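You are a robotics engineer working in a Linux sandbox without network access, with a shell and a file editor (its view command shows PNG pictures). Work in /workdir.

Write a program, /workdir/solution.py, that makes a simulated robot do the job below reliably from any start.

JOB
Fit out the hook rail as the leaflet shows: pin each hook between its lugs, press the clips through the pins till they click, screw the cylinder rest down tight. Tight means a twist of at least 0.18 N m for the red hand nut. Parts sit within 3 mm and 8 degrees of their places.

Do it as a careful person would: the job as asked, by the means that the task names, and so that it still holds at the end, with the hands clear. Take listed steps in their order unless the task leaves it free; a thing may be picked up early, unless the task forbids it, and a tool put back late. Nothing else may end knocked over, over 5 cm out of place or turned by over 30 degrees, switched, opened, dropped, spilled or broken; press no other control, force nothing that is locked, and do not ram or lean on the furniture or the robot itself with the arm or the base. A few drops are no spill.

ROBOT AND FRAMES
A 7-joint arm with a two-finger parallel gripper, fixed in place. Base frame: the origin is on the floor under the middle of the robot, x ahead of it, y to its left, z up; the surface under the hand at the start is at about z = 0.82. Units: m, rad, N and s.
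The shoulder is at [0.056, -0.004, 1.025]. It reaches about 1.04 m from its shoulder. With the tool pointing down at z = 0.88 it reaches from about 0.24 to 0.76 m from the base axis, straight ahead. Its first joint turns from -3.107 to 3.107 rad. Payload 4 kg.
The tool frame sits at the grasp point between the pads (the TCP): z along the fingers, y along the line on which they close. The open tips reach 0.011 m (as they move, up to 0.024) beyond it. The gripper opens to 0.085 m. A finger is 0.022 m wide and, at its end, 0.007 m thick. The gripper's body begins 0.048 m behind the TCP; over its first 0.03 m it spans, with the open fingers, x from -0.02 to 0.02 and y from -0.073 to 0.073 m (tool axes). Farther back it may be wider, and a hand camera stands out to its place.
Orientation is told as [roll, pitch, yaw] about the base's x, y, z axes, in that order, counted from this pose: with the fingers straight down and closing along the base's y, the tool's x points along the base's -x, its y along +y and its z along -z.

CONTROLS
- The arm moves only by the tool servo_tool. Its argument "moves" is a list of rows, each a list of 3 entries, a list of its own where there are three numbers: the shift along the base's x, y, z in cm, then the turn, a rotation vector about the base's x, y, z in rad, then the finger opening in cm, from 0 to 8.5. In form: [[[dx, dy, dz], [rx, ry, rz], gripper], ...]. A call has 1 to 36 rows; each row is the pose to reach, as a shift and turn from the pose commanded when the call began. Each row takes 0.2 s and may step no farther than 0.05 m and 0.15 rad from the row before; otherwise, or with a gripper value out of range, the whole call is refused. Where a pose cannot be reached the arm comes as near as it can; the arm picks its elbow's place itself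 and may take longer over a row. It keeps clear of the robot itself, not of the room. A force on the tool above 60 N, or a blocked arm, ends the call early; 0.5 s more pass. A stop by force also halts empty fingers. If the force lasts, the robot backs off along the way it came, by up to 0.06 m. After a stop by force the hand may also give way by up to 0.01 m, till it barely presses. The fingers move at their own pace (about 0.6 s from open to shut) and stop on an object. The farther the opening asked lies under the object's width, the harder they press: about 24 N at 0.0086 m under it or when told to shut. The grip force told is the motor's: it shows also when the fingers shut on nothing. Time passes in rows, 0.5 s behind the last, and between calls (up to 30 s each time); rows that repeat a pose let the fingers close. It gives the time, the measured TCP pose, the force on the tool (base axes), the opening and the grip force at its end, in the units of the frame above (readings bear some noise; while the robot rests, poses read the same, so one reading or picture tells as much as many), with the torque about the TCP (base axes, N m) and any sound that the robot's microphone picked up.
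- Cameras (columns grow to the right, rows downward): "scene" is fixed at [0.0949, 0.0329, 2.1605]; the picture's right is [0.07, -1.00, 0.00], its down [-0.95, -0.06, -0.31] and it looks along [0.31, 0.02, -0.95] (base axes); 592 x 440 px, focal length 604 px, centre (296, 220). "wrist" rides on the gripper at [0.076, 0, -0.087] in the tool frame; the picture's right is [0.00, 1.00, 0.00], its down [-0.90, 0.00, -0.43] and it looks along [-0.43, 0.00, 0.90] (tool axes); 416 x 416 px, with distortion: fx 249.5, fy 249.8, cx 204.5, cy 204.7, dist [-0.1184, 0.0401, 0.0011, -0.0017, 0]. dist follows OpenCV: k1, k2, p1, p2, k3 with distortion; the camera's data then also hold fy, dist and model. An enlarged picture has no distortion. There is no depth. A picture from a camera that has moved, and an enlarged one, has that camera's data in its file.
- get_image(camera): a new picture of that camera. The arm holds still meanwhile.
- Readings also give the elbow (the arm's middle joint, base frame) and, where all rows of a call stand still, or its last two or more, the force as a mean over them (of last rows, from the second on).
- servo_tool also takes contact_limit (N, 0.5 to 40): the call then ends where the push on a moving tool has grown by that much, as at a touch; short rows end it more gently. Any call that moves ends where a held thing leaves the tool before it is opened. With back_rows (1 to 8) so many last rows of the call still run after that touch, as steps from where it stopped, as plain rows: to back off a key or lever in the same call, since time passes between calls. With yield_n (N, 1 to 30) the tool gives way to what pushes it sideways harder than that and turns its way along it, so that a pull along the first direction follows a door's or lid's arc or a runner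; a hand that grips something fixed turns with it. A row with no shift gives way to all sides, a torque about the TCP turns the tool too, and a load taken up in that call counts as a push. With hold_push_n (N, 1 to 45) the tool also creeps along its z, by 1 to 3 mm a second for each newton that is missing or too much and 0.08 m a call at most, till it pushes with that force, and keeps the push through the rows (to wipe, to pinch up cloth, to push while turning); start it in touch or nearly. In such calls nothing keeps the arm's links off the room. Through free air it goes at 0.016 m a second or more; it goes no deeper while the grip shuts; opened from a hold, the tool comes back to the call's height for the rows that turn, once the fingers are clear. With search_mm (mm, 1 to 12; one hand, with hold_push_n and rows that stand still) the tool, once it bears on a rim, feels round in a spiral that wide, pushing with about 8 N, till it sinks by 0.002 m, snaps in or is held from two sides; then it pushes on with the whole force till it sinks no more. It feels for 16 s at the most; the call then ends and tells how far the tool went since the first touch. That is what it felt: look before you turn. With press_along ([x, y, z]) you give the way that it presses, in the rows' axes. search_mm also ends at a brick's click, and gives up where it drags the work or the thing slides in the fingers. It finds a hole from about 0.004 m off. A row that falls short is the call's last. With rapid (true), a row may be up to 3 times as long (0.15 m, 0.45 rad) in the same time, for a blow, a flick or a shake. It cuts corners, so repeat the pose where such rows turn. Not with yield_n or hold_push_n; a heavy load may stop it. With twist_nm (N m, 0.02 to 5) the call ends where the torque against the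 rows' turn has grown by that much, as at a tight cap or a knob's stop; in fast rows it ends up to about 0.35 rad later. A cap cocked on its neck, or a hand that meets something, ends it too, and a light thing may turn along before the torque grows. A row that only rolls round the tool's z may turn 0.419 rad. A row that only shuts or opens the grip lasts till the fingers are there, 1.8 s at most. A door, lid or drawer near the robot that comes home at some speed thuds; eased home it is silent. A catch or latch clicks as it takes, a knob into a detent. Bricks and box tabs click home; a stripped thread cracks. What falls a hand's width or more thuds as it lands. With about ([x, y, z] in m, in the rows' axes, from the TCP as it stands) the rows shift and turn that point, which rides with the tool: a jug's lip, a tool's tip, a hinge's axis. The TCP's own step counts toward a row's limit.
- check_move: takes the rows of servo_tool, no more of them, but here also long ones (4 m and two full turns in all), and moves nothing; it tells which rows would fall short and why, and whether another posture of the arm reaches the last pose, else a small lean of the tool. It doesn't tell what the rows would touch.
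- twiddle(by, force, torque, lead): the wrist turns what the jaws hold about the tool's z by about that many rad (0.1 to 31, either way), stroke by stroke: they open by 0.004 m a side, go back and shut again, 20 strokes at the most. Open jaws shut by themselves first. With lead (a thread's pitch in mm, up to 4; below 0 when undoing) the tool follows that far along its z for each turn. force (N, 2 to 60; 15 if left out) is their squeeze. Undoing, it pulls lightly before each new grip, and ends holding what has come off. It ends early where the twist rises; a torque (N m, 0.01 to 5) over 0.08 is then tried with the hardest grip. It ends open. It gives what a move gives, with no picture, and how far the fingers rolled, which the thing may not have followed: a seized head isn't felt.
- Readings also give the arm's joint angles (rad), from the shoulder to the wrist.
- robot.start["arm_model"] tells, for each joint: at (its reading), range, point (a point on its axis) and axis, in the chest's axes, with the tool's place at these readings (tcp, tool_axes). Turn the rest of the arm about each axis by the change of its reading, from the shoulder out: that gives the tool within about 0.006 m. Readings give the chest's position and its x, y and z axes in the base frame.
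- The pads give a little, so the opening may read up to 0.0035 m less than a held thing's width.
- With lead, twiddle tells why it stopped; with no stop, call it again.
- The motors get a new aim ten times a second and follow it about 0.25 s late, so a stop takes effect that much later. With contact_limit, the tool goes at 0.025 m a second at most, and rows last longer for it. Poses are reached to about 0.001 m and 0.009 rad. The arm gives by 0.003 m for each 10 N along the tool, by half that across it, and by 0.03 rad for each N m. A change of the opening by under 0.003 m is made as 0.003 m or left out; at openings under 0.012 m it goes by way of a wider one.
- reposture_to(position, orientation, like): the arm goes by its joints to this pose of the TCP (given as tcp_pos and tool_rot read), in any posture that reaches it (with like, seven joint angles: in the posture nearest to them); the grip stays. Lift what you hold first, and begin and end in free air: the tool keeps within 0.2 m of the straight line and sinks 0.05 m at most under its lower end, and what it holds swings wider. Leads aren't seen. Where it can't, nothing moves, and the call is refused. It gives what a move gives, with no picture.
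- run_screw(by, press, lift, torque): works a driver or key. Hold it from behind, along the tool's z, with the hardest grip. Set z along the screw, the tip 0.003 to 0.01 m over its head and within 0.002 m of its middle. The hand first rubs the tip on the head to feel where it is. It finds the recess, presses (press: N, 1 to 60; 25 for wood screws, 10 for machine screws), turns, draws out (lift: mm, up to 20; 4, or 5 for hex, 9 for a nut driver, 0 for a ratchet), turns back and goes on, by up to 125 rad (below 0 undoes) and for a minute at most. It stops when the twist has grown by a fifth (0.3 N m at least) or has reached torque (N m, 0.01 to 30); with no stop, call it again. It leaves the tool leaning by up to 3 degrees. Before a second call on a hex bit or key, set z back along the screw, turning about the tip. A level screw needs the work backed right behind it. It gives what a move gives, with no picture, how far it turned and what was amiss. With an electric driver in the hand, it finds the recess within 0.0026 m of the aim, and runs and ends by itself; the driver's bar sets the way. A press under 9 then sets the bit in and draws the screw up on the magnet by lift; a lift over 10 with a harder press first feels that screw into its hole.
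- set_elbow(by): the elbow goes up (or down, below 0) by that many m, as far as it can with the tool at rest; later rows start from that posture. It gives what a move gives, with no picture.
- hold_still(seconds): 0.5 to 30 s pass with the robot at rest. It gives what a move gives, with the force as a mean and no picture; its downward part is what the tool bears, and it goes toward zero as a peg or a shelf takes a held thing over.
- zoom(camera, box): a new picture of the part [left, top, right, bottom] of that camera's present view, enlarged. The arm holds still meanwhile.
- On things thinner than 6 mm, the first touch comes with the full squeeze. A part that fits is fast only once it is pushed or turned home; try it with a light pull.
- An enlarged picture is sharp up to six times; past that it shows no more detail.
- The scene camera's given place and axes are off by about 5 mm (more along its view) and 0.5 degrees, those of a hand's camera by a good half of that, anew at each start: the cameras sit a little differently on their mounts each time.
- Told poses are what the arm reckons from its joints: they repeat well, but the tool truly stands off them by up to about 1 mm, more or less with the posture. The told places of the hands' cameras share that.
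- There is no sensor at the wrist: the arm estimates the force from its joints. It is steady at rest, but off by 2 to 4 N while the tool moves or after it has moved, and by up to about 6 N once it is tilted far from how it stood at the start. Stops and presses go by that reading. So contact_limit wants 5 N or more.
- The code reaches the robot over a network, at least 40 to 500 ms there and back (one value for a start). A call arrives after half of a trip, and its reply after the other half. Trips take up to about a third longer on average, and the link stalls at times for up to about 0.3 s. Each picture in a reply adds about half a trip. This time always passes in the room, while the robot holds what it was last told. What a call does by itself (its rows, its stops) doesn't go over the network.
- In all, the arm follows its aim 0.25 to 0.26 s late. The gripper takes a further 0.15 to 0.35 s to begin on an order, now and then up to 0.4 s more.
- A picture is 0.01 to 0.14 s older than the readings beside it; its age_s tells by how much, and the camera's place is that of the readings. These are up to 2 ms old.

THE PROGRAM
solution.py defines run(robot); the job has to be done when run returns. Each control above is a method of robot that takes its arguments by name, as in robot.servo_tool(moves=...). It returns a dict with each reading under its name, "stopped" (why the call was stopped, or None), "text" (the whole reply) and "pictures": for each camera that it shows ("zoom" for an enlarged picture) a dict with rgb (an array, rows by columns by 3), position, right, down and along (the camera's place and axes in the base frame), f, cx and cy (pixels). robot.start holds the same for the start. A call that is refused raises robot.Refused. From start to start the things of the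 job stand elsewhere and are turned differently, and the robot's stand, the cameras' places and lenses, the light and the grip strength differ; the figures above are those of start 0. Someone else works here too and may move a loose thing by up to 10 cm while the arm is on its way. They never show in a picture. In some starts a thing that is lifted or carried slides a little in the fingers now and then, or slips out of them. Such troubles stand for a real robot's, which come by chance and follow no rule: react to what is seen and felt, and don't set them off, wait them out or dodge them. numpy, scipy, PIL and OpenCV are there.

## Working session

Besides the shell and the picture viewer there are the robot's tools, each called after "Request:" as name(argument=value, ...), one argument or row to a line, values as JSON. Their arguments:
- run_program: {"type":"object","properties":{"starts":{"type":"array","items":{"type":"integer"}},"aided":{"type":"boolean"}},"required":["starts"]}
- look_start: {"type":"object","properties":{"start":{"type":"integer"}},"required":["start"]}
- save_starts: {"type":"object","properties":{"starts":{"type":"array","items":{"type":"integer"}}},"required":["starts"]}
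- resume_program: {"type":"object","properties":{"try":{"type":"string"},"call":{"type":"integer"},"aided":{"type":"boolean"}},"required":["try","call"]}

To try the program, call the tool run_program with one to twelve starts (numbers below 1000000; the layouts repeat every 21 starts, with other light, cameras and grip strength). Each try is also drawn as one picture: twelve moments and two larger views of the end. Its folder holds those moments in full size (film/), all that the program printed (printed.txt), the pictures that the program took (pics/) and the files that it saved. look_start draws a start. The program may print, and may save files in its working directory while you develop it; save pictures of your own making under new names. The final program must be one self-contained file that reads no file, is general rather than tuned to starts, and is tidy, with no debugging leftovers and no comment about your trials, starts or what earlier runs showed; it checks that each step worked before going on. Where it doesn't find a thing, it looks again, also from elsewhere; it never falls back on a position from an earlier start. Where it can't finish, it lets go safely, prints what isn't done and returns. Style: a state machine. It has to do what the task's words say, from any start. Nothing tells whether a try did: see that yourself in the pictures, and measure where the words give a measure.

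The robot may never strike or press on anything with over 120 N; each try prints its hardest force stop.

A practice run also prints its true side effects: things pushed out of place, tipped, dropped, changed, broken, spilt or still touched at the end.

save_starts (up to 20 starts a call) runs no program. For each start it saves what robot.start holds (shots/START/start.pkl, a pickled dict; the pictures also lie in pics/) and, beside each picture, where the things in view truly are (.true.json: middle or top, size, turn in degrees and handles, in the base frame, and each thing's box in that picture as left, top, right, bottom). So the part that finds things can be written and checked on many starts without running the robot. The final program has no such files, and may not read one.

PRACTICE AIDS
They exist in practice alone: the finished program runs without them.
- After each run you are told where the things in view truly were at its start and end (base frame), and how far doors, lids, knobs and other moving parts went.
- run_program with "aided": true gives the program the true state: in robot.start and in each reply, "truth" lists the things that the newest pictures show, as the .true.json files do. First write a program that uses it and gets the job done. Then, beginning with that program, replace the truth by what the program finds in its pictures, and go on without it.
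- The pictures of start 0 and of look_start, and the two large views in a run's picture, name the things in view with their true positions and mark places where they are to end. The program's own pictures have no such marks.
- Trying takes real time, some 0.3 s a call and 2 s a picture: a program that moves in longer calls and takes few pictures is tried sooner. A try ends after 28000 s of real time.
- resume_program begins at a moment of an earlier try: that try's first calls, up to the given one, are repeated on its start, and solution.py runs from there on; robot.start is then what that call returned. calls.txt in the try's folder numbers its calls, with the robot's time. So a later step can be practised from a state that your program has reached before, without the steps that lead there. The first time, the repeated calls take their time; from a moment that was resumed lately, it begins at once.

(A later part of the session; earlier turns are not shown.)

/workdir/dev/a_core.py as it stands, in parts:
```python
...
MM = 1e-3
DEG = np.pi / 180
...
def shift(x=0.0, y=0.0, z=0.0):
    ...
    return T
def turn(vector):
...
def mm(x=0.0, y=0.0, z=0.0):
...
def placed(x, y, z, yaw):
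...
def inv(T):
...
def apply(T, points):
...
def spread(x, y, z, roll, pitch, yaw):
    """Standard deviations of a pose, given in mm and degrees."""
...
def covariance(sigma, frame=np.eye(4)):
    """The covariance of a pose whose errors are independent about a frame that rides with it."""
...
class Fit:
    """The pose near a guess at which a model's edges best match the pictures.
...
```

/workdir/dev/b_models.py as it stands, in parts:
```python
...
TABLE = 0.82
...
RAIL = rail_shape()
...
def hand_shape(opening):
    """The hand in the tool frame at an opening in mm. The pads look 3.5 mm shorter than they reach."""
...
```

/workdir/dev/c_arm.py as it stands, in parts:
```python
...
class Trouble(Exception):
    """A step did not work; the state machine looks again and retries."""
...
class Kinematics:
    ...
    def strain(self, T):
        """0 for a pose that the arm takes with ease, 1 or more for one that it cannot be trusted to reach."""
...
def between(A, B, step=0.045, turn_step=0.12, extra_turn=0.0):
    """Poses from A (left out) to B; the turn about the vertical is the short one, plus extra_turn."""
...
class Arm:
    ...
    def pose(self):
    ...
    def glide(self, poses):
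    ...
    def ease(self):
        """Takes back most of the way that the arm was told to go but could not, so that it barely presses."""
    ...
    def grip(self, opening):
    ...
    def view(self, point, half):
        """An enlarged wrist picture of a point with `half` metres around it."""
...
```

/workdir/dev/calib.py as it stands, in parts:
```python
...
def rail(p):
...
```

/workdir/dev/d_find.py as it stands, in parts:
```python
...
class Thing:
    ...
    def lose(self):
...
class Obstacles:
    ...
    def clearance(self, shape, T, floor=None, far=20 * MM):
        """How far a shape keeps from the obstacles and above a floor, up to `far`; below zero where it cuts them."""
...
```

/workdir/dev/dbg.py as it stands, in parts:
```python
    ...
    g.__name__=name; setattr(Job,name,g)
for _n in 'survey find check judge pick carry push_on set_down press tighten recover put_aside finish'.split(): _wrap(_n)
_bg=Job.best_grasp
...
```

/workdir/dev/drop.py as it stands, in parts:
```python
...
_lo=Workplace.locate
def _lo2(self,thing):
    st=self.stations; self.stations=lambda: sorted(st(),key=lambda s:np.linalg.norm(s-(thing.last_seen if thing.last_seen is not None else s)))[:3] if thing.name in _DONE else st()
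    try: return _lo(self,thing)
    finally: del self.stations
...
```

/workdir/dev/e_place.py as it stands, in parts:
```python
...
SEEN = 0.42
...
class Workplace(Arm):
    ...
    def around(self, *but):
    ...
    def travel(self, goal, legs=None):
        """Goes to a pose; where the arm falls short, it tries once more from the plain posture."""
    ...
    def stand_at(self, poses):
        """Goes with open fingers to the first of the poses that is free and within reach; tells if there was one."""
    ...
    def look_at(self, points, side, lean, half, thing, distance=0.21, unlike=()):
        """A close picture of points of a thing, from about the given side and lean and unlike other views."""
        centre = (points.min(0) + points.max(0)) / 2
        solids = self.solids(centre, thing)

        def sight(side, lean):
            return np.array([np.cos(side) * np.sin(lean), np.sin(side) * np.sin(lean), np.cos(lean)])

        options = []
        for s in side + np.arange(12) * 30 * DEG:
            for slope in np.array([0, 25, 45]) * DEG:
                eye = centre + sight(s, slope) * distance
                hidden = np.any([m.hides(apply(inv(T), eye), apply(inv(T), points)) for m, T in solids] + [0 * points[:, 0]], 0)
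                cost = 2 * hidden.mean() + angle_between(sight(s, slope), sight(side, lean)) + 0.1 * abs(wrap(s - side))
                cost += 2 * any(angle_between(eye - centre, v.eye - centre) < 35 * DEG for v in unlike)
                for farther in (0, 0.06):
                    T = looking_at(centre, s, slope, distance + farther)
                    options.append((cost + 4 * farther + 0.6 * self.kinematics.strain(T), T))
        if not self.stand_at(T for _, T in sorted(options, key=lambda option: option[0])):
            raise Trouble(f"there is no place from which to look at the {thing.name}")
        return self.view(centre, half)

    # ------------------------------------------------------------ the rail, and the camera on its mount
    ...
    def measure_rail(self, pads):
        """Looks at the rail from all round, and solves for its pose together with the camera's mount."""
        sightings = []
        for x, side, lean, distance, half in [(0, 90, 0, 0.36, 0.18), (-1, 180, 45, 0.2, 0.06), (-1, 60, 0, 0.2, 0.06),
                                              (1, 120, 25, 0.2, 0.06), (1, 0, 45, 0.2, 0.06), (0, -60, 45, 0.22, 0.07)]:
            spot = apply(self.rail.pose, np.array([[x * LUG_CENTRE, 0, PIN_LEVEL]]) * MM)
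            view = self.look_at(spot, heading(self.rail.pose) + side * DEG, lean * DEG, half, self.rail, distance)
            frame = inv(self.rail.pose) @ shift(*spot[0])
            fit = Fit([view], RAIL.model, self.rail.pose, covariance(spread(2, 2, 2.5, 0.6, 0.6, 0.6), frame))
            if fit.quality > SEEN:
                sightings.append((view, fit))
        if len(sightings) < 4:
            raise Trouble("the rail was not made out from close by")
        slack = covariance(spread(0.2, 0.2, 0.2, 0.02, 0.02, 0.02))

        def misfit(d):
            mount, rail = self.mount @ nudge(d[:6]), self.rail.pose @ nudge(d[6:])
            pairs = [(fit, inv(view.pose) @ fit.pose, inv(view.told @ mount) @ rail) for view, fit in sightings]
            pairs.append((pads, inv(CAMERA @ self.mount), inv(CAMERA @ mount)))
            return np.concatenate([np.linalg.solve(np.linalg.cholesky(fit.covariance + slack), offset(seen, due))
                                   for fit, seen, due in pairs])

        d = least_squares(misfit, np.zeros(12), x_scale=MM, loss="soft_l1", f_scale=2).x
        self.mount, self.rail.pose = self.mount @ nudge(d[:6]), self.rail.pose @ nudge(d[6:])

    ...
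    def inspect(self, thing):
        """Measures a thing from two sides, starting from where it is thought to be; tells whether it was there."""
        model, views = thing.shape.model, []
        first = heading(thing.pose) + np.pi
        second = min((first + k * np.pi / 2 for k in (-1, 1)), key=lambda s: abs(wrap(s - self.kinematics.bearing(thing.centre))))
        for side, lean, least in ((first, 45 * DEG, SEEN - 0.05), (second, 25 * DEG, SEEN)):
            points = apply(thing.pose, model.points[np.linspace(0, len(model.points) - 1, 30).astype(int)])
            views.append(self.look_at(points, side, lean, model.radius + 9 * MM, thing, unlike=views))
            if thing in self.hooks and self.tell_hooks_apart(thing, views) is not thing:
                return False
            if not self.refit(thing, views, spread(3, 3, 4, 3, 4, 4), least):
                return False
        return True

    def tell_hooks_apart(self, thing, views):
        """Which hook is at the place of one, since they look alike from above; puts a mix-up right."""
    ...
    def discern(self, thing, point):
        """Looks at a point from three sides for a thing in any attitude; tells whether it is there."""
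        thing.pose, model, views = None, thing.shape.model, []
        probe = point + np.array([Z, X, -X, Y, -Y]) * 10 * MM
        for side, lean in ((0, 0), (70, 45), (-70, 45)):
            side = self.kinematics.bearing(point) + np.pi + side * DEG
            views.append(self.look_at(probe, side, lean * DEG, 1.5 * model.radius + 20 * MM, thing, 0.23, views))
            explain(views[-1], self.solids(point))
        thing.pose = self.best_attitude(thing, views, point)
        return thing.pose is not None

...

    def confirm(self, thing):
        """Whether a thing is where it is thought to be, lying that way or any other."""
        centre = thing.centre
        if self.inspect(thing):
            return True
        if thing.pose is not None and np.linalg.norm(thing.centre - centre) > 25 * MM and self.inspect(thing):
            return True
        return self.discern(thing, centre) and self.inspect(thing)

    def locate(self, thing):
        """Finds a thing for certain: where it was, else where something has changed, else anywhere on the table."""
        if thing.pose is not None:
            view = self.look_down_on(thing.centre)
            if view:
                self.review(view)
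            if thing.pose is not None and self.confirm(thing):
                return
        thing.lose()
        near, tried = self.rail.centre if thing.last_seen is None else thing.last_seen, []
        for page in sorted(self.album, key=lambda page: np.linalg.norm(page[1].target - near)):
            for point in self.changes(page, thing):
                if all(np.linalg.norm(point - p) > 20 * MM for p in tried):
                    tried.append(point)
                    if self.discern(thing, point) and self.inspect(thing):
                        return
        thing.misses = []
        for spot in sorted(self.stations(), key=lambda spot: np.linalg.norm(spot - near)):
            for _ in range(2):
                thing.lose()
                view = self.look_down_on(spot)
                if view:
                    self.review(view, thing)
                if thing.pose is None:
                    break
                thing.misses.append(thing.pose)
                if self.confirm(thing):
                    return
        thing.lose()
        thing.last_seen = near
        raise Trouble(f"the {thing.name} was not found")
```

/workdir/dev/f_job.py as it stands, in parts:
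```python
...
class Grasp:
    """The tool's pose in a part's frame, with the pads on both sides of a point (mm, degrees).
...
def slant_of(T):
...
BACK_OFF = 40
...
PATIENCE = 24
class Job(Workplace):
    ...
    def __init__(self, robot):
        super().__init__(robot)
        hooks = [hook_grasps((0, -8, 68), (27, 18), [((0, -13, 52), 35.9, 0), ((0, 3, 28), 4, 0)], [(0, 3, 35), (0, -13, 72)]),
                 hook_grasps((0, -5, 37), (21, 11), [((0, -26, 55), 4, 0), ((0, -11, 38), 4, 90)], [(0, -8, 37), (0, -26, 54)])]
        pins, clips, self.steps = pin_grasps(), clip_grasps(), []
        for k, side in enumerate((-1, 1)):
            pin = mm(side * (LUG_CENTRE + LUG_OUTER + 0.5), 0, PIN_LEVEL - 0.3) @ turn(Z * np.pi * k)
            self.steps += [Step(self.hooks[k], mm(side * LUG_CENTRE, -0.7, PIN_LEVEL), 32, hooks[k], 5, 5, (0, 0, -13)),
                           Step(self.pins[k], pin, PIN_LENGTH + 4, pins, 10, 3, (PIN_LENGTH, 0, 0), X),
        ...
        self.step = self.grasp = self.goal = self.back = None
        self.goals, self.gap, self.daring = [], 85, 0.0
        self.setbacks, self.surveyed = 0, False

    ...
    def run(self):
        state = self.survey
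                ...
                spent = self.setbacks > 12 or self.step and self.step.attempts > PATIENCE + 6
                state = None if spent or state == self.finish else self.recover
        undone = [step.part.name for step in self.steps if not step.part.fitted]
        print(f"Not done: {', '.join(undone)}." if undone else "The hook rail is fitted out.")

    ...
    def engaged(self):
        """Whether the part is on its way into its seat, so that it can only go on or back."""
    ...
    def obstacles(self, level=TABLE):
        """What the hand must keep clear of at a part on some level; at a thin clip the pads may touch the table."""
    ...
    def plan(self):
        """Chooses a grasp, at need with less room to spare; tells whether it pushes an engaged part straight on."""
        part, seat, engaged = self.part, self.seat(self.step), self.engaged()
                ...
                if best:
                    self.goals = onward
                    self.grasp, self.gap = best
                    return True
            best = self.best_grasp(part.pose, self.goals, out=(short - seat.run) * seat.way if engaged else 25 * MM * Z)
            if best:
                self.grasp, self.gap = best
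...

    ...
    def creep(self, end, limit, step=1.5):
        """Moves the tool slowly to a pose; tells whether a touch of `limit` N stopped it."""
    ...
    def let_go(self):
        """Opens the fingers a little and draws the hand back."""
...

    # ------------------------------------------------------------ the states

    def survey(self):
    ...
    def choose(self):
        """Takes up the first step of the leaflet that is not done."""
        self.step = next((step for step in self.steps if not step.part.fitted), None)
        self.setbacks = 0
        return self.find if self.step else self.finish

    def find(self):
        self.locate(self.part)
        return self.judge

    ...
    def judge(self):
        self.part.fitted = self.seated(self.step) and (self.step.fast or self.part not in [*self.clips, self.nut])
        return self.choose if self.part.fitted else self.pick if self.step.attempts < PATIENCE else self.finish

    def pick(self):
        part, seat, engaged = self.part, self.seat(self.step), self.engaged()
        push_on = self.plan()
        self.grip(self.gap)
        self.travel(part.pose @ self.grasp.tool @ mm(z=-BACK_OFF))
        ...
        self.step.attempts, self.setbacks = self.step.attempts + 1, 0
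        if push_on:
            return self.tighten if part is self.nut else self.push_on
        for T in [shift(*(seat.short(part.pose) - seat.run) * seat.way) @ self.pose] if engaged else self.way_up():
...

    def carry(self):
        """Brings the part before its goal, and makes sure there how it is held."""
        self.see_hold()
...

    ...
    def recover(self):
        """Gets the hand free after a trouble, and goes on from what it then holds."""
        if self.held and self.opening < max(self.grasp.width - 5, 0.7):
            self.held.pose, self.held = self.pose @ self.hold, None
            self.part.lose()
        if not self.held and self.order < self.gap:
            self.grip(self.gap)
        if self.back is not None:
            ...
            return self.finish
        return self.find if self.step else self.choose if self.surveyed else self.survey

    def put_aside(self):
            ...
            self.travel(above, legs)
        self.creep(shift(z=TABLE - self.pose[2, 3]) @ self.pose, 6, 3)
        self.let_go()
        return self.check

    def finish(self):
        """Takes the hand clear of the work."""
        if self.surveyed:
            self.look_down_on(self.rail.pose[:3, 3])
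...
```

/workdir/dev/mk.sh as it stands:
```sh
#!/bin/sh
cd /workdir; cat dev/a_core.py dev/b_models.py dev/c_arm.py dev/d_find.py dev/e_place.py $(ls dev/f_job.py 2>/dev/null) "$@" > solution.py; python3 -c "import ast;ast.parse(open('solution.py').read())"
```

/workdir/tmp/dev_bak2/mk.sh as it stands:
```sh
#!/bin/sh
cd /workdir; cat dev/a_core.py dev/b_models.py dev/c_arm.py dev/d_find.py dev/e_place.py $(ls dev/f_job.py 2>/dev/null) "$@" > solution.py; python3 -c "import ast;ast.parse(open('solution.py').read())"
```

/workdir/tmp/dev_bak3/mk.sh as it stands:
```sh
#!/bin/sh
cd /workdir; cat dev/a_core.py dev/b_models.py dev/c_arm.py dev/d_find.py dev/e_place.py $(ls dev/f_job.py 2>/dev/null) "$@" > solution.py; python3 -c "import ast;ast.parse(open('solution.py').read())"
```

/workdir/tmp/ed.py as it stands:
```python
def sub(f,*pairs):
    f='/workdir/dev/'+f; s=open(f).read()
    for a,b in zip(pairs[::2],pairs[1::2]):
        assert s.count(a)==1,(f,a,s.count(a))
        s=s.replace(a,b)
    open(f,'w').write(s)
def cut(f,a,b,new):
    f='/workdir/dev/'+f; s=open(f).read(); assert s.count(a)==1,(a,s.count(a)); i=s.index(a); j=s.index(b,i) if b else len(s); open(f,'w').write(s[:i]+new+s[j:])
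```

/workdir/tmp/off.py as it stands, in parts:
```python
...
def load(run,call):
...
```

```bash
cd /workdir; cat > tmp/e.py <<'EOF'
exec(open('/workdir/tmp/ed.py').read())
sub('e_place.py','''        """A close picture of points of a thing, from about the given side and lean and unlike other views."""''',
'''        """A close picture of points of a thing, from about the given side and lean and unlike other views; or None."""''',
'''        if not self.stand_at(T for _, T in sorted(options, key=lambda option: option[0])):
            raise Trouble(f"there is no place from which to look at the {thing.name}")
        return self.view(centre, half)
''','''        return self.view(centre, half) if self.stand_at(T for _, T in sorted(options, key=lambda option: option[0])) else None
''','''            fit = Fit([view], RAIL.model, self.rail.pose, covariance(spread(2, 2, 2.5, 0.6, 0.6, 0.6), frame))
            if fit.quality > SEEN:''','''            fit = view and Fit([view], RAIL.model, self.rail.pose, covariance(spread(2, 2, 2.5, 0.6, 0.6, 0.6), frame))
            if fit and fit.quality > SEEN:''',
'''            if thing in self.hooks and self.tell_hooks_apart(thing, views) is not thing:
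''','''            if views[-1] is None or (thing in self.hooks and self.tell_hooks_apart(thing, views) is not thing):
''','''            views.append(self.look_at(probe, side, lean * DEG, 1.5 * model.radius + 20 * MM, thing, 0.23, views))
''','''            views.append(self.look_at(probe, side, lean * DEG, 1.5 * model.radius + 20 * MM, thing, 0.23, views))
            if views[-1] is None:
                return False
''','''    def confirm(self, thing):
        """Whether a thing is where it is thought to be, lying that way or any other."""
        centre = thing.centre
        if self.inspect(thing):
            return True
''','''    def confirm(self, thing, doubt=False):
        """Whether a thing is where it is thought to be, lying that way or (the only test in doubt) any way."""
        centre = thing.centre
        if not doubt and self.inspect(thing):
            return True
''','''    def locate(self, thing):''','''    def locate(self, thing, doubt):''','''            if thing.pose is not None and self.confirm(thing):
                return
        thing.lose()
        near''','''            if thing.pose is not None and self.confirm(thing, doubt):
                return
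        thing.lose()
        near''','''                if self.confirm(thing):
                    return
        thing.lose()
        thing.last''','''                if self.confirm(thing, doubt):
                    return
        thing.lose()
        thing.last''')
sub('f_job.py','''        self.locate(self.part)
''','''        self.locate(self.part, doubt=self.setbacks % 3 == 2)
''','''        """Chooses a grasp, at need with less room to spare; tells whether it pushes an engaged part straight on."""''',
'''        """Chooses a grasp, at need with less room to spare; tells whether there is one."""''',
'''                    self.goals = onward
                    self.grasp, self.gap = best
                    return True
''','''                    self.goals, self.straight_on = onward, True
                    self.grasp, self.gap = best
                    return True
''','''                self.grasp, self.gap = best
                return False
        raise Trouble(f"there is no way to take the {part.name}")
''','''                self.straight_on = False
                self.grasp, self.gap = best
                return True
        return False

    def plan_drag(self):
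        """A tool pose with the shut fingertips on top of the part, and a shift that draws it into the open."""
        part, model, hand = self.part, self.part.shape.model, hand_shape(0)
        others, itself = self.obstacles(), Obstacles([part], -np.inf)

        def room(move):
            return others.clearance(part.shape, shift(*move) @ part.pose, 0, 50 * MM)

        def merit(move):
            return room(move) - np.linalg.norm(move) / 8 - abs(np.linalg.norm((part.centre + move)[:2]) - 0.5) / 3

        moves = [apply(turn(Z * a * DEG), X * distance * MM) for a in range(0, 360, 15) for distance in (25, 45, 70)]
        least = min(room(0 * X), 3 * MM) - 2 * MM
        moves = sorted((m for m in moves if all(room(m * share) > least for share in np.arange(1, 9) / 8)), key=merit)[::-1]
        tops = np.maximum(model.n1 @ part.pose[2, :3], model.n2 @ part.pose[2, :3]) > 0.8
        spots = apply(part.pose, (model.a + model.b)[tops] / 2)
        spots = spots[np.linspace(0, len(spots) - 1, min(len(spots), 16)).astype(int)]
        spots = spots[np.argsort(np.linalg.norm((spots - part.centre)[:, :2], axis=1))]
        for lean, spot, spin in product((0, 20, -20, 35, 50, 65), spots, range(0, 360, 20)):
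            T = Grasp(spot / MM, 0, 0, spin, 0, lean, 11 * np.sign(lean), 0).tool
            way_in = [mm(z=4) @ T @ mm(z=-back) for back in range(0, BACK_OFF + 1, 10)]
            if (all(self.kinematics.strain(P) < 1 for P in way_in[::4]) and itself.clearance(hand, way_in[0]) > 2 * MM
                    and all(others.clearance(hand, P) > 1 * MM for P in [T, *way_in])):
                for move in moves[:12]:
                    end = shift(*move) @ T
                    way_out = [*between(T, end, 8 * MM), mm(z=8) @ end @ mm(z=-BACK_OFF)]
                    if self.kinematics.strain(way_out[-1]) < 1 and all(others.clearance(hand, P) > 1 * MM for P in way_out):
                        return T, move
        raise Trouble(f"there is no way to take the {part.name}")
''','''        self.goals, self.gap, self.daring = [], 85, 0.0
''','''        self.goals, self.gap, self.daring, self.straight_on = [], 85, 0.0, False
''','''        push_on = self.plan()
''','''        if not self.plan():
            return self.drag
''','''        if push_on:
''','''        if self.straight_on:
''','''    def carry(self):
''','''    def drag(self):
        """Draws a part that cannot be grasped where it lies into the open, under the shut fingertips."""
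        if self.engaged():
            raise Trouble(f"there is no way to take the {self.part.name} on")
        T, move = self.plan_drag()
        self.step.attempts, self.gap = self.step.attempts + 1, 0
        self.grip(0)
        self.travel(mm(z=4) @ T @ mm(z=-BACK_OFF))
        self.back = self.pose
        if self.creep(mm(z=4) @ T, 8, 3) or not self.creep(mm(z=-6) @ T, 6):
            raise Trouble(f"the {self.part.name} was not felt where it should be")
        start = self.pose
        self.creep(shift(*move) @ start, 14, 3)
        self.part.pose = self.pose @ inv(start) @ self.part.pose
        self.ease()
        self.glide([mm(z=8) @ self.pose])
        self.let_go()
        return self.check

    def carry(self):
''','''                state = None if spent or state == self.finish else self.recover
''','''                state = None if state == self.finish else self.finish if spent else self.recover
''','''        if self.held and self.opening < max(self.grasp.width - 5, 0.7):
            self.held.pose, self.held = self.pose @ self.hold, None
            self.part.lose()
''','''        if self.held and self.opening < max(self.grasp.width - 5, 0.7):
            self.held.pose, self.held = self.pose @ self.hold, None
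            self.part.lose()
            self.doubt_step_before()
''','''        return self.find if self.step else self.choose if self.surveyed else self.survey
''','''        return self.choose if self.surveyed else self.survey
''','''        self.step = next((step for step in self.steps if not step.part.fitted), None)
        self.setbacks = 0
        return''','''        self.step = next((step for step in self.steps if not step.part.fitted), None)
        return''','''        return self.choose if self.part.fitted else self.pick if self.step.attempts < PATIENCE else self.finish
''','''        if self.part.fitted:
            self.setbacks = 0
            return self.choose
        return self.pick if self.step.attempts < PATIENCE else self.finish
''','''        self.creep(shift(z=TABLE - self.pose[2, 3]) @ self.pose, 6, 3)
        self.let_go()
        return self.check

    def finish(self):
        """Takes the hand clear of the work."""
''','''        self.lower()
        self.doubt_step_before()
        return self.choose

    def finish(self):
        """Puts down what is still held, and takes the hand clear of the work."""
        if self.held:
            self.lower()
''','''    # ------------------------------------------------------------ the states
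''','''    def lower(self):
        """Lets go of the part on whatever is below it."""
        self.creep(shift(z=TABLE - self.pose[2, 3]) @ self.pose, 6, 3)
        self.let_go()

    def doubt_step_before(self):
        """Has the part that this one goes into looked at again, since it may have been knocked."""
        if self.part not in [*self.hooks, self.rest]:
            self.steps[self.steps.index(self.step) - 1].part.fitted = False

    # ------------------------------------------------------------ the states
''')
sub('dbg.py',"'survey find check judge pick carry","'survey find check judge pick drag carry")
sub('drop.py','def _lo2(self,thing):','def _lo2(self,thing,doubt):','return _lo(self,thing)','return _lo(self,thing,doubt)')
EOF
python3 tmp/e.py; dev/mk.sh; cat > tmp/feas2.py <<'EOF'
exec(open('/workdir/tmp/off.py').read())
rng=np.random.default_rng(1)
for run in sys.argv[2:]:
    S=pickle.load(open(sorted(glob.glob(f'/workdir/runs/{run}*'))[-1]+'/snaps.pkl','rb')); c=sorted(S)[1]
    for st in map(int,sys.argv[1]):
        j=load(run,c); j.step=j.steps[st]
        for s in j.steps[:st]: s.part.pose=j.rail.pose@s.seat; s.part.fitted=True
        p=j.part; out=''
        for n in range(12):
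            lie=p.lies[n%len(p.lies)]
            while True:
                x,y=rng.uniform(-200,200),rng.uniform(-70,70)
                T=placed(*(j.rail.pose@mm(x,y))[:2,3],TABLE,rng.uniform(0,6.28))@lie
                if 0<Obstacles(j.around(p),0).clearance(p.shape,T)<0.02: break
            p.pose=T; t=time.time(); o=''
            for k in range(4):
                if j.plan(): o+='g'; break
                try: G,m=j.plan_drag(); o+=f'd{slant_of(G)/DEG:.0f}/{np.linalg.norm(m)*1000:.0f} '; p.pose=shift(*m)@p.pose
                except Trouble: o+='X'; break
            out+=(f'{o}({x:.0f},{y:.0f},{time.time()-t:.0f}s)' if o!='g' else o)+' | '
        print(run[-7:],p.name,out,flush=True)
EOF
nproc; for s in 0 1 2 4 6 7; do timeout 550 python3 tmp/feas2.py $s 030_start10 026_start0 > tmp/f$s.txt 2>&1 & done; wait; cat tmp/f?.txt
```

```text
2
start10 cylinder hook g | d0/70 g(-119,-33,2s) | g | g | g | d0/45 g(115,-43,3s) | g | X(-114,20,3s) | g | g | d0/70 g(-54,-7,3s) | d0/45 g(104,14,3s) | 
_start0 cylinder hook g | d0/25 X(108,4,4s) | g | g | g | d20/70 g(40,-34,2s) | g | g | X(-0,-11,2s) | g | g | g | 
start10 left pin g | g | d35/70 g(-119,-33,7s) | g | X(111,16,5s) | g | X(37,-34,4s) | g | d20/70 g(-123,-59,2s) | g | d0/45 g(-190,24,1s) | g | 
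_start0 left pin g | g | X(90,22,2s) | g | g | g | X(104,14,1s) | g | X(2,40,1s) | g | g | g | 
start10 left clip d35/70 g(-119,-33,3s) | g | d0/45 d0/25 X(111,16,5s) | g | d50/70 g(-123,-59,3s) | g | X(-114,20,3s) | g | g | d65/70 g(-125,-15,3s) | g | d0/45 X(42,43,4s) | 
_start0 left clip X(-85,40,2s) | d0/70 g(-170,65,1s) | g | d20/70 g(-85,-56,2s) | g | g | d50/70 g(-113,-12,2s) | g | g | X(123,40,2s) | g | X(-89,7,2s) | 
start10 right pin g | g | d35/70 g(-119,-33,7s) | g | X(111,16,5s) | g | X(37,-34,4s) | g | d20/70 g(-123,-59,2s) | g | d0/45 g(-190,24,2s) | g | 
_start0 right pin g | g | X(90,22,1s) | g | g | g | X(104,14,2s) | g | X(2,40,1s) | g | g | g | 
start10 cylinder rest g | g | g | g | g | d20/70 g(4,2,2s) | g | g | d0/25 d0/25 d0/25 d0/25 (88,47,4s) | g | g | X(-63,6,3s) | 
_start0 cylinder rest d0/70 g(79,-52,2s) | g | X(-54,-7,3s) | g | g | g | X(42,43,3s) | g | X(-45,41,3s) | g | g | g | 
start10 hand nut g | X(131,-13,4s) | g | X(-68,40,3s) | d50/70 g(-119,-33,5s) | X(-88,-2,4s) | X(111,16,3s) | d65/70 g(-184,4,6s) | X(37,-34,4s) | X(4,2,3s) | g | d20/70 g(-123,-59,4s) | 
_start0 hand nut X(88,47,2s) | X(-114,20,2s) | X(-102,38,1s) | d35/70 g(77,-45,3s) | g | X(90,22,1s) | X(-63,6,1s) | X(-32,23,2s) | g | X(-54,-7,1s) | d50/70 g(-74,-26,2s) | X(104,14,1s) | 
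```

```bash
cd /workdir; dev/mk.sh dev/dbg.py
```

```text
(no output)
```

Request:
run_program(
  starts=[1,2,3,5,8],
  aided=true,
)

```text
start 1: the program ran to its end; ended at 1510 s after 631 calls; force stops 0; side effects: none; picture: runs/031_start1/film.png
truly, at the start (base frame, m): cylinder hook middle [0.039, 0.536, 0.873], turned -47.0 degrees; clevis pin middle [0.345, 0.259, 0.832], turned 104.0 degrees; hose hook middle [-0.005, 0.585, 0.865], turned -47.0 degrees; clevis pin middle [0.436, 0.216, 0.845], turned 59.0 degrees; cylinder rest middle [0.191, 0.396, 0.828], turned 110.0 degrees; hitch clip middle [0.476, 0.176, 0.852], turned -31.0 degrees; hitch clip middle [0.505, 0.223, 0.852], turned -31.0 degrees; red hand nut middle [0.364, 0.353, 0.83], turned -61.0 degrees; hook block middle [0.023, 0.566, 0.829], turned -47.0 degrees
truly, at the end (base frame, m): cylinder hook middle [0.267, 0.534, 0.931], turned -45.0 degrees; clevis pin middle [0.418, 0.395, 0.901], turned 134.0 degrees; hose hook middle [0.415, 0.388, 0.923], turned -45.0 degrees; clevis pin middle [0.275, 0.539, 0.901], turned -44.0 degrees; cylinder rest middle [0.335, 0.456, 0.894], turned -45.0 degrees; hitch clip middle [0.292, 0.535, 0.911], turned -45.0 degrees; hitch clip middle [0.401, 0.399, 0.911], turned 134.0 degrees; red hand nut middle [0.346, 0.467, 0.9], turned 8.0 degrees; leaflet middle [0.515, 0.518, 0.953], turned -47.0 degrees; pin block middle [0.438, 0.219, 0.832], turned -31.0 degrees
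Trouble: the arm stopped (stopped in row 4: the held thing left the tool).
Trouble: the arm stopped (stopped in row 10: the held thing left the tool).
The hook rail is fitted out.

start 2: the program ran to its end; ended at 843 s after 363 calls; force stops 0; side effects: none; picture: runs/031_start2/film.png
truly, at the start (base frame, m): cylinder hook middle [0.094, 0.512, 0.873], turned -83.0 degrees; clevis pin middle [0.448, 0.259, 0.83], turned 74.0 degrees; hose hook middle [0.088, 0.578, 0.865], turned -83.0 degrees; clevis pin middle [0.49, 0.155, 0.845], turned 25.0 degrees; cylinder rest middle [0.32, 0.387, 0.828], turned -80.0 degrees; hitch clip middle [0.501, 0.1, 0.852], turned -65.0 degrees; hitch clip middle [0.552, 0.124, 0.852], turned -65.0 degrees; red hand nut middle [0.388, 0.497, 0.83], turned 161.0 degrees; pin block middle [0.494, 0.157, 0.832], turned -65.0 degrees; leaflet middle [0.498, 0.613, 0.953], turned -52.0 degrees
truly, at the end (base frame, m): cylinder hook middle [0.302, 0.499, 0.931], turned -45.0 degrees; clevis pin middle [0.31, 0.503, 0.901], turned -44.0 degrees; hose hook middle [0.088, 0.578, 0.865], turned -83.0 degrees; clevis pin middle [0.49, 0.155, 0.845], turned 25.0 degrees; cylinder rest middle [0.32, 0.387, 0.828], turned -80.0 degrees; hitch clip middle [0.469, 0.184, 0.838], turned 163.0 degrees; hitch clip middle [0.552, 0.124, 0.852], turned -65.0 degrees; red hand nut middle [0.388, 0.497, 0.83], turned 161.0 degrees; leaflet middle [0.498, 0.613, 0.953], turned -52.0 degrees; pin block middle [0.494, 0.157, 0.832], turned -65.0 degrees; hook block middle [0.099, 0.546, 0.829], turned -83.0 degrees
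Trouble: the arm stopped (stopped in row 6: the held thing left the tool).
Trouble: the arm stopped (stopped in row 4: the held thing left the tool).
Trouble: there is no way to take the left clip.
Trouble: there is no way to take the left clip.
Trouble: there is no way to take the left clip.
Trouble: there is no way to take the left clip.
Trouble: there is no way to take the left clip.
Trouble: there is no way to take the left clip.
Trouble: there is no way to take the left clip.
Trouble: there is no way to take the left clip.
Trouble: there is no way to take the left clip.
Not done: left clip, hose hook, right pin, right clip, cylinder rest, hand nut.

start 3: the program ran to its end; ended at 3578 s after 1415 calls; force stops 0; side effects: none; picture: runs/031_start3/film.png
truly, at the start (base frame, m): cylinder hook middle [0.511, 0.427, 0.873], turned -53.0 degrees; clevis pin middle [0.67, -0.085, 0.845], turned -30.0 degrees; hose hook middle [0.473, 0.48, 0.865], turned -53.0 degrees; clevis pin middle [0.642, -0.132, 0.845], turned -30.0 degrees; cylinder rest middle [0.475, 0.164, 0.828], turned 45.0 degrees; hitch clip middle [0.602, -0.173, 0.852], turned -120.0 degrees; hitch clip middle [0.651, -0.201, 0.852], turned -120.0 degrees; red hand nut middle [0.683, 0.179, 0.83], turned -61.0 degrees; pin block middle [0.645, -0.134, 0.832], turned -120.0 degrees
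truly, at the end (base frame, m): cylinder hook middle [0.616, 0.29, 0.931], turned -91.0 degrees; clevis pin middle [0.625, 0.286, 0.901], turned -90.0 degrees; hose hook middle [0.473, 0.48, 0.865], turned -53.0 degrees; clevis pin middle [0.642, -0.132, 0.845], turned -30.0 degrees; cylinder rest middle [0.475, 0.164, 0.828], turned 45.0 degrees; hitch clip middle [0.48, -0.097, 0.826], turned 59.0 degrees; hitch clip middle [0.651, -0.201, 0.852], turned -120.0 degrees; red hand nut middle [0.683, 0.179, 0.83], turned -61.0 degrees; leaflet middle [0.857, 0.228, 0.953], turned -92.0 degrees; hook block middle [0.498, 0.458, 0.829], turned -53.0 degrees; pin block middle [0.645, -0.134, 0.832], turned -120.0 degrees
Trouble: the arm stopped (stopped in row 8: the held thing left the tool).
Trouble: the left clip keeps shifting in the fingers.
Trouble: there is no way to set the left clip down as it is held.
Trouble: there is no way to set the left clip down as it is held.
Trouble: there is no way to set the left clip down as it is held.
Trouble: there is no way to set the left clip down as it is held.
Trouble: there is no way to set the left clip down as it is held.
Trouble: the left pin was not found.
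Trouble: the left pin was not found.
Trouble: the left pin was not found.
Trouble: the left pin was not found.
Not done: left pin, left clip, hose hook, right pin, right clip, cylinder rest, hand nut.

start 5: the program ran to its end; ended at 1249 s after 523 calls; force stops 0; side effects: none; picture: runs/031_start5/film.png
truly, at the start (base frame, m): cylinder hook middle [0.105, 0.562, 0.873], turned -55.0 degrees; clevis pin middle [0.543, 0.274, 0.845], turned 64.0 degrees; hose hook middle [0.069, 0.617, 0.865], turned -55.0 degrees; clevis pin middle [0.592, 0.25, 0.845], turned 64.0 degrees; cylinder rest middle [0.344, 0.429, 0.828], turned 65.0 degrees; hitch clip middle [0.636, 0.214, 0.852], turned -26.0 degrees; hitch clip middle [0.66, 0.265, 0.852], turned -26.0 degrees; red hand nut middle [0.541, 0.386, 0.83], turned 142.0 degrees; hook block middle [0.094, 0.594, 0.829], turned -55.0 degrees
truly, at the end (base frame, m): cylinder hook middle [0.302, 0.57, 0.931], turned -45.0 degrees; clevis pin middle [0.31, 0.574, 0.901], turned -44.0 degrees; hose hook middle [0.451, 0.423, 0.923], turned -45.0 degrees; clevis pin middle [0.453, 0.43, 0.901], turned 134.0 degrees; cylinder rest middle [0.371, 0.49, 0.894], turned -45.0 degrees; hitch clip middle [0.328, 0.571, 0.91], turned -46.0 degrees; hitch clip middle [0.436, 0.434, 0.911], turned 134.0 degrees; red hand nut middle [0.382, 0.502, 0.9], turned 68.0 degrees; leaflet middle [0.559, 0.602, 0.953], turned -40.0 degrees; hook block middle [0.094, 0.594, 0.829], turned -55.0 degrees; pin block middle [0.594, 0.254, 0.832], turned -26.0 degrees
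Trouble: the left pin stuck 31 mm before its seat.
Trouble: the hose hook stuck 26 mm before its seat.
Trouble: the arm stopped (stopped in row 10: the held thing left the tool).
Trouble: the arm stopped (stopped in row 5: the held thing left the tool).
The hook rail is fitted out.

start 8: the program did not end by itself; ended at 2878 s after 1244 calls; force stops 0; side effects: none; picture: runs/031_start8/film.png
truly, at the start (base frame, m): cylinder hook middle [0.652, 0.019, 0.873], turned -134.0 degrees; clevis pin middle [0.471, -0.434, 0.827], turned -96.0 degrees; hose hook middle [0.699, 0.066, 0.865], turned -134.0 degrees; clevis pin middle [0.35, -0.432, 0.845], turned -82.0 degrees; cylinder rest middle [0.585, -0.116, 0.828], turned -145.0 degrees; red hand nut middle [0.502, -0.174, 0.83], turned 78.0 degrees; hook block middle [0.681, 0.037, 0.829], turned -134.0 degrees
truly, at the end (base frame, m): cylinder hook middle [0.711, -0.16, 0.931], turned -135.0 degrees; clevis pin middle [0.715, -0.169, 0.901], turned -134.0 degrees; cylinder rest middle [0.585, -0.116, 0.828], turned -145.0 degrees; hitch clip middle [0.359, -0.377, 0.821], turned 103.0 degrees; pin block middle [0.349, -0.458, 0.832], turned 178.0 degrees
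Trouble: the arm stopped (stopped in row 4: the held thing left the tool).
Trouble: the arm stopped (stopped in row 9: the held thing left the tool).
Trouble: the fingers did not close on the right clip as they should.
Trouble: the fingers did not close on the right clip as they should.
Trouble: the fingers did not close on the right clip as they should.
Trouble: the fingers did not close on the right clip as they should.
Trouble: the fingers did not close on the right clip as they should.
Trouble: the fingers did not close on the right clip as they should.
Trouble: the fingers did not close on the right clip as they should.
Trouble: the arm stopped (stopped in row 8: the held thing left the tool).
Trouble: the fingers did not close on the right clip as they should.
Trouble: the fingers did not close on the right clip as they should.
Trouble: the fingers did not close on the right clip as they should.
Trouble: the fingers did not close on the right clip as they should.
Trouble: the fingers did not close on the right clip as they should.
Trouble: the fingers did not close on the right clip as they should.
Trouble: the fingers did not close on the right clip as they should.
```

```bash
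cd /workdir; cat tmp/lg.sh; for s in 2 3 8; do echo "#### $s"; grep -n "TROUBLE\|discern\|changes\|grasp\|goal cost" runs/031_start$s/log.txt | cut -c1-190 | head -34; done
```

```text
#!/bin/sh
# lg.sh RUN FROM TO [width]
d=$(ls -d /workdir/runs/$1 | tail -1); head -3000 $d/log.txt | grep -v "${V:-  fit \|== judge\|== check\|== set_down\|== carry\|== pick\|== recover}" | awk -F'[][]' -v a=$2 -v b=$3 '$2>=a && $2<=b' | sed 's/  */ /g; s/(tool axes) //; s/call servo_tool //; s/contact_limit/cl/; s/stop: None {} //; s/np.float64//g; s/ M \[[^]]*\]//' | cut -c1-${4:-130}
#### 2
11:[52]   grasp [[0, -8, 68], 12, 0.0, -90, ('lean', 0), ('depth', 27)] gap 24 slant 0 0.0 s
57:[80]   changes 80 vs 24 []
58:[85]   changes 85 vs 40 [(13, [383, 173])]
69:[98]   discern left pin [88, 91, 98] [433. 562. 875.] q [0.38, 0.38, 0.38, 0.37] None 8.0 s
70:[100]   changes 100 vs 42 []
71:[102]   changes 102 vs 46 []
72:[104]   changes 104 vs 44 []
73:[106]   changes 106 vs 26 [(16, [167, 302]), (8, [216, 315])]
82:[120]   discern left pin [109, 113, 120] [ 91. 526. 847.] q [0.22, 0.22, 0.21, 0.19] None 7.1 s
91:[133]   discern left pin [124, 126, 133] [130. 508. 837.] q [0.15, 0.14, 0.13, 0.12] None 5.8 s
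92:[136]   changes 136 vs 28 []
93:[142]   changes 142 vs 38 [(10, [396, 129])]
94:[147]   changes 147 vs 33 []
102:[169]   grasp [[-4.9, 0.0, 0.0], 22.0, 2.0, 0, 14, -6, 8, 2] gap 34 slant 16 0.7 s
158:[207]   grasp [[0.0, 9.4, 37.8], 21.3, 0.1, 180, 0, -7, 8, 15] gap 33 slant 7 0.0 s
239:[218] !! TROUBLE the arm stopped (stopped in row 6: the held thing left the tool)
249:[230]   changes 230 vs 42 [(60, [194, 398]), (27, [110, 39])]
258:[239]   discern left clip [232, 236, 239] [479. 201. 836.] q [0.66, 0.66, 0.66, 0.65] [467.77 159.46 827.69  88.53   0.47 164.07] 6.4 s
264:[244]   grasp [[0.0, 9.4, 37.8], 2.4, 8.2, 270, 0, 225, -11, 0] gap 9 slant 47 0.4 s
344:[256]   goal cost 20
346:[257] !! TROUBLE the arm stopped (stopped in row 4: the held thing left the tool)
356:[268]   changes 268 vs 28 [(102, [173, 291]), (20, [284, 302]), (20, [210, 317])]
365:[278]   discern left clip [271, 275, 278] [472. 187. 836.] q [0.73, 0.73, 0.71, 0.71] [464.97 160.34 828.89  89.34  23.24 163.55] 6.5 s
372:[283] !! TROUBLE there is no way to take the left clip
381:[289] !! TROUBLE there is no way to take the left clip
392:[301]   discern left clip [294, 298, 301] [468. 185. 838.] q [0.73, 0.73, 0.72, 0.72] [464.95 160.26 829.25  89.78  23.25 163.7 ] 7.8 s
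399:[306] !! TROUBLE there is no way to take the left clip
408:[312] !! TROUBLE there is no way to take the left clip
417:[318] !! TROUBLE there is no way to take the left clip
428:[328]   discern left clip [323, 325, 328] [468. 185. 838.] q [0.73, 0.73, 0.73, 0.73] [465.25 160.4  829.18  89.7   23.29 163.84] 6.5 s
435:[333] !! TROUBLE there is no way to take the left clip
444:[339] !! TROUBLE there is no way to take the left clip
453:[345] !! TROUBLE there is no way to take the left clip
464:[355]   discern left clip [350, 352, 355] [468. 185. 838.] q [0.71, 0.71, 0.67, 0.67] [465.1  160.29 829.22  89.7   23.3  163.82] 8.3 s
#### 3
11:[67]   grasp [[0, -8, 68], 12, 0.0, -90, ('lean', 0), ('depth', 27)] gap 24 slant 0 0.0 s
64:[97]   grasp [[-4.9, 0.0, 0.0], 22.0, 1.0, 0, 0, -3, 10, 4.5] gap 34 slant 3 0.9 s
120:[135]   grasp [[0.0, 9.4, 37.8], 21.3, 0.1, 180, 0, -7, 8, 15] gap 33 slant 7 0.0 s
201:[147] !! TROUBLE the arm stopped (stopped in row 8: the held thing left the tool)
211:[163]   changes 163 vs 32 [(121, [299, 262]), (25, [269, 296]), (22, [133, 85])]
220:[173]   discern left clip [166, 170, 173] [545.  98. 830.] q [0.77, 0.77, 0.77, 0.77] [ 517.38  105.95  829.01  -73.34    0.03 -107.7 ] 6.7 s
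226:[178]   grasp [[0.0, 9.4, 37.8], 2.4, 5.0, 90, 0, 285, 0, 6] gap 14 slant 2 1.0 s
306:[189]   goal cost 20
386:[196]   goal cost 20
395:[210]   grasp [[0.0, 9.4, 37.8], 2.4, 5.2, 90, 0, 345, 5, 6] gap 14 slant 58 0.4 s
479:[222]   goal cost 9
557:[226]   goal cost 9
635:[228]   goal cost 9
652:[256]   discern left clip [246, 248, 256] [ 589. -165.  849.] q [0.72, 0.72, 0.72, 0.72] [ 625.02 -184.7   834.    -45.5    -0.11   60.23] 9.4 s
658:[264]   grasp [[0.0, 9.4, 37.8], 2.4, 5.0, 90, 0, 315, 0, 6] gap 14 slant 1 0.3 s
738:[272]   goal cost 9
816:[277]   goal cost 9
831:[306]   discern left clip [297, 299, 306] [ 601. -171.  849.] q [0.67, 0.67, 0.67, 0.67] [ 567.1  -151.13  834.35  -44.55   -0.11 -120.64] 9.8 s
837:[310]   grasp [[0.0, 9.4, 37.8], 2.4, 5.0, 270, 0, 45, 0, 6] gap 14 slant 0 0.3 s
917:[318]   goal cost 20
995:[322]   goal cost 20
1073:[326]   goal cost 20
1151:[330]   goal cost 20
1229:[332] !! TROUBLE the left clip keeps shifting in the fingers
1309:[333]   goal cost 20
1387:[335]   goal cost 20
1402:[364]   discern left clip [357, 361, 364] [474. -95. 833.] q [0.74, 0.74, 0.74, 0.7] [473.97 -93.22 828.77 -72.8   -0.54  -0.65] 8.4 s
1408:[370]   grasp [[0.0, 9.4, 37.8], 2.4, 5.2, 90, 0, 345, 5, 6] gap 14 slant 58 0.4 s
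1488:[381]   goal cost 9
1566:[389]   goal cost 9
1644:[394]   goal cost 9
1722:[396] !! TROUBLE there is no way to set the left clip down as it is held
1802:[397] !! TROUBLE there is no way to set the left clip down as it is held
1882:[398] !! TROUBLE there is no way to set the left clip down as it is held
#### 8
11:[59]   grasp [[0, -8, 68], 12, 0.3, -90, ('lean', 12), ('depth', 27)] gap 24 slant 12 0.1 s
64:[93]   grasp [[19, 0, 0], 10.0, 3.0, 0, 225, -15, -6.5, 4.5] gap 22 slant 7 1.3 s
84:[103]   goal cost 30
102:[107]   goal cost 30
114:[119]   grasp [[19, 0, 0], 10.0, 3.0, 0, 225, 45, 6.5, 4.5] gap 22 slant 54 0.8 s
134:[130]   goal cost 20
152:[134]   goal cost 20
164:[146]   grasp [[19, 0, 0], 10.0, 3.6, 0, 0, 55, 7.8, 3.2] gap 22 slant 35 2.0 s
184:[156]   goal cost 10
202:[160]   goal cost 10
214:[173]   grasp [[-4.9, 0.0, 0.0], 22.0, 2.2, 0, 10, -3, 10, 2] gap 34 slant 9 1.0 s
235:[188] !! TROUBLE the arm stopped (stopped in row 4: the held thing left the tool)
243:[201]   changes 201 vs 37 [(209, [245, 283]), (75, [276, 245]), (26, [214, 321])]
252:[210]   discern left pin [203, 207, 210] [ 320. -221.  830.] q [0.59, 0.59, 0.59, 0.59] [ 313.46 -218.29  830.35   93.27    8.98   -8.35] 6.4 s
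260:[216]   grasp [[19, 0, 0], 10.0, 3.6, 180, -270, -35, -7.8, 3.2] gap 22 slant 44 2.7 s
280:[229]   goal cost 20
298:[234]   goal cost 20
310:[247]   grasp [[19, 0, 0], 10.0, 3.6, 0, 0, 55, 7.8, 3.2] gap 22 slant 35 3.0 s
330:[256]   goal cost 10
350:[262]   goal cost 10
368:[264]   goal cost 10
379:[275]   grasp [[-4.9, 0.0, 0.0], 22.0, 2.2, 0, 10, -3, 10, 2] gap 34 slant 9 1.0 s
434:[315]   grasp [[0.0, 9.4, 37.8], 21.3, 0.1, 180, 0, -7, 8, 15] gap 33 slant 7 0.0 s
610:[361]   grasp [[0, -5, 37], 12, 0.0, -90, ('lean', 0), ('depth', 21)] gap 24 slant 0 0.0 s
663:[394]   grasp [[-4.9, 0.0, 0.0], 22.0, 1.0, 0, 0, -3, 10, 4.5] gap 34 slant 2 0.1 s
716:[430]   grasp [[0.0, 9.4, 37.8], 21.3, 0.1, 180, 0, -7, 8, 15] gap 33 slant 7 0.0 s
799:[442] !! TROUBLE the arm stopped (stopped in row 9: the held thing left the tool)
809:[452]   changes 452 vs 32 [(103, [255, 278]), (17, [259, 233]), (14, [276, 318])]
818:[462]   discern right clip [455, 459, 462] [ 330. -388.  837.] q [0.67, 0.67, 0.66, 0.66] [ 304.48 -379.31  829.2  -102.7   -86.89  -86.61] 8.9 s
824:[466]   grasp [[0, 6, 24], 48.2, 9.2, 0, 90, 90, 10.2, 0.8] gap 55 slant 0 0.2 s
904:[475]   goal cost 10
982:[480]   goal cost 10
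992:[493]   grasp [[0.0, 9.4, 37.8], 21.3, 7.6, 180, 0, 270, 0.0, 0.8] gap 33 slant 1 0.2 s
995:[499] !! TROUBLE the fingers did not close on the right clip as they should
```

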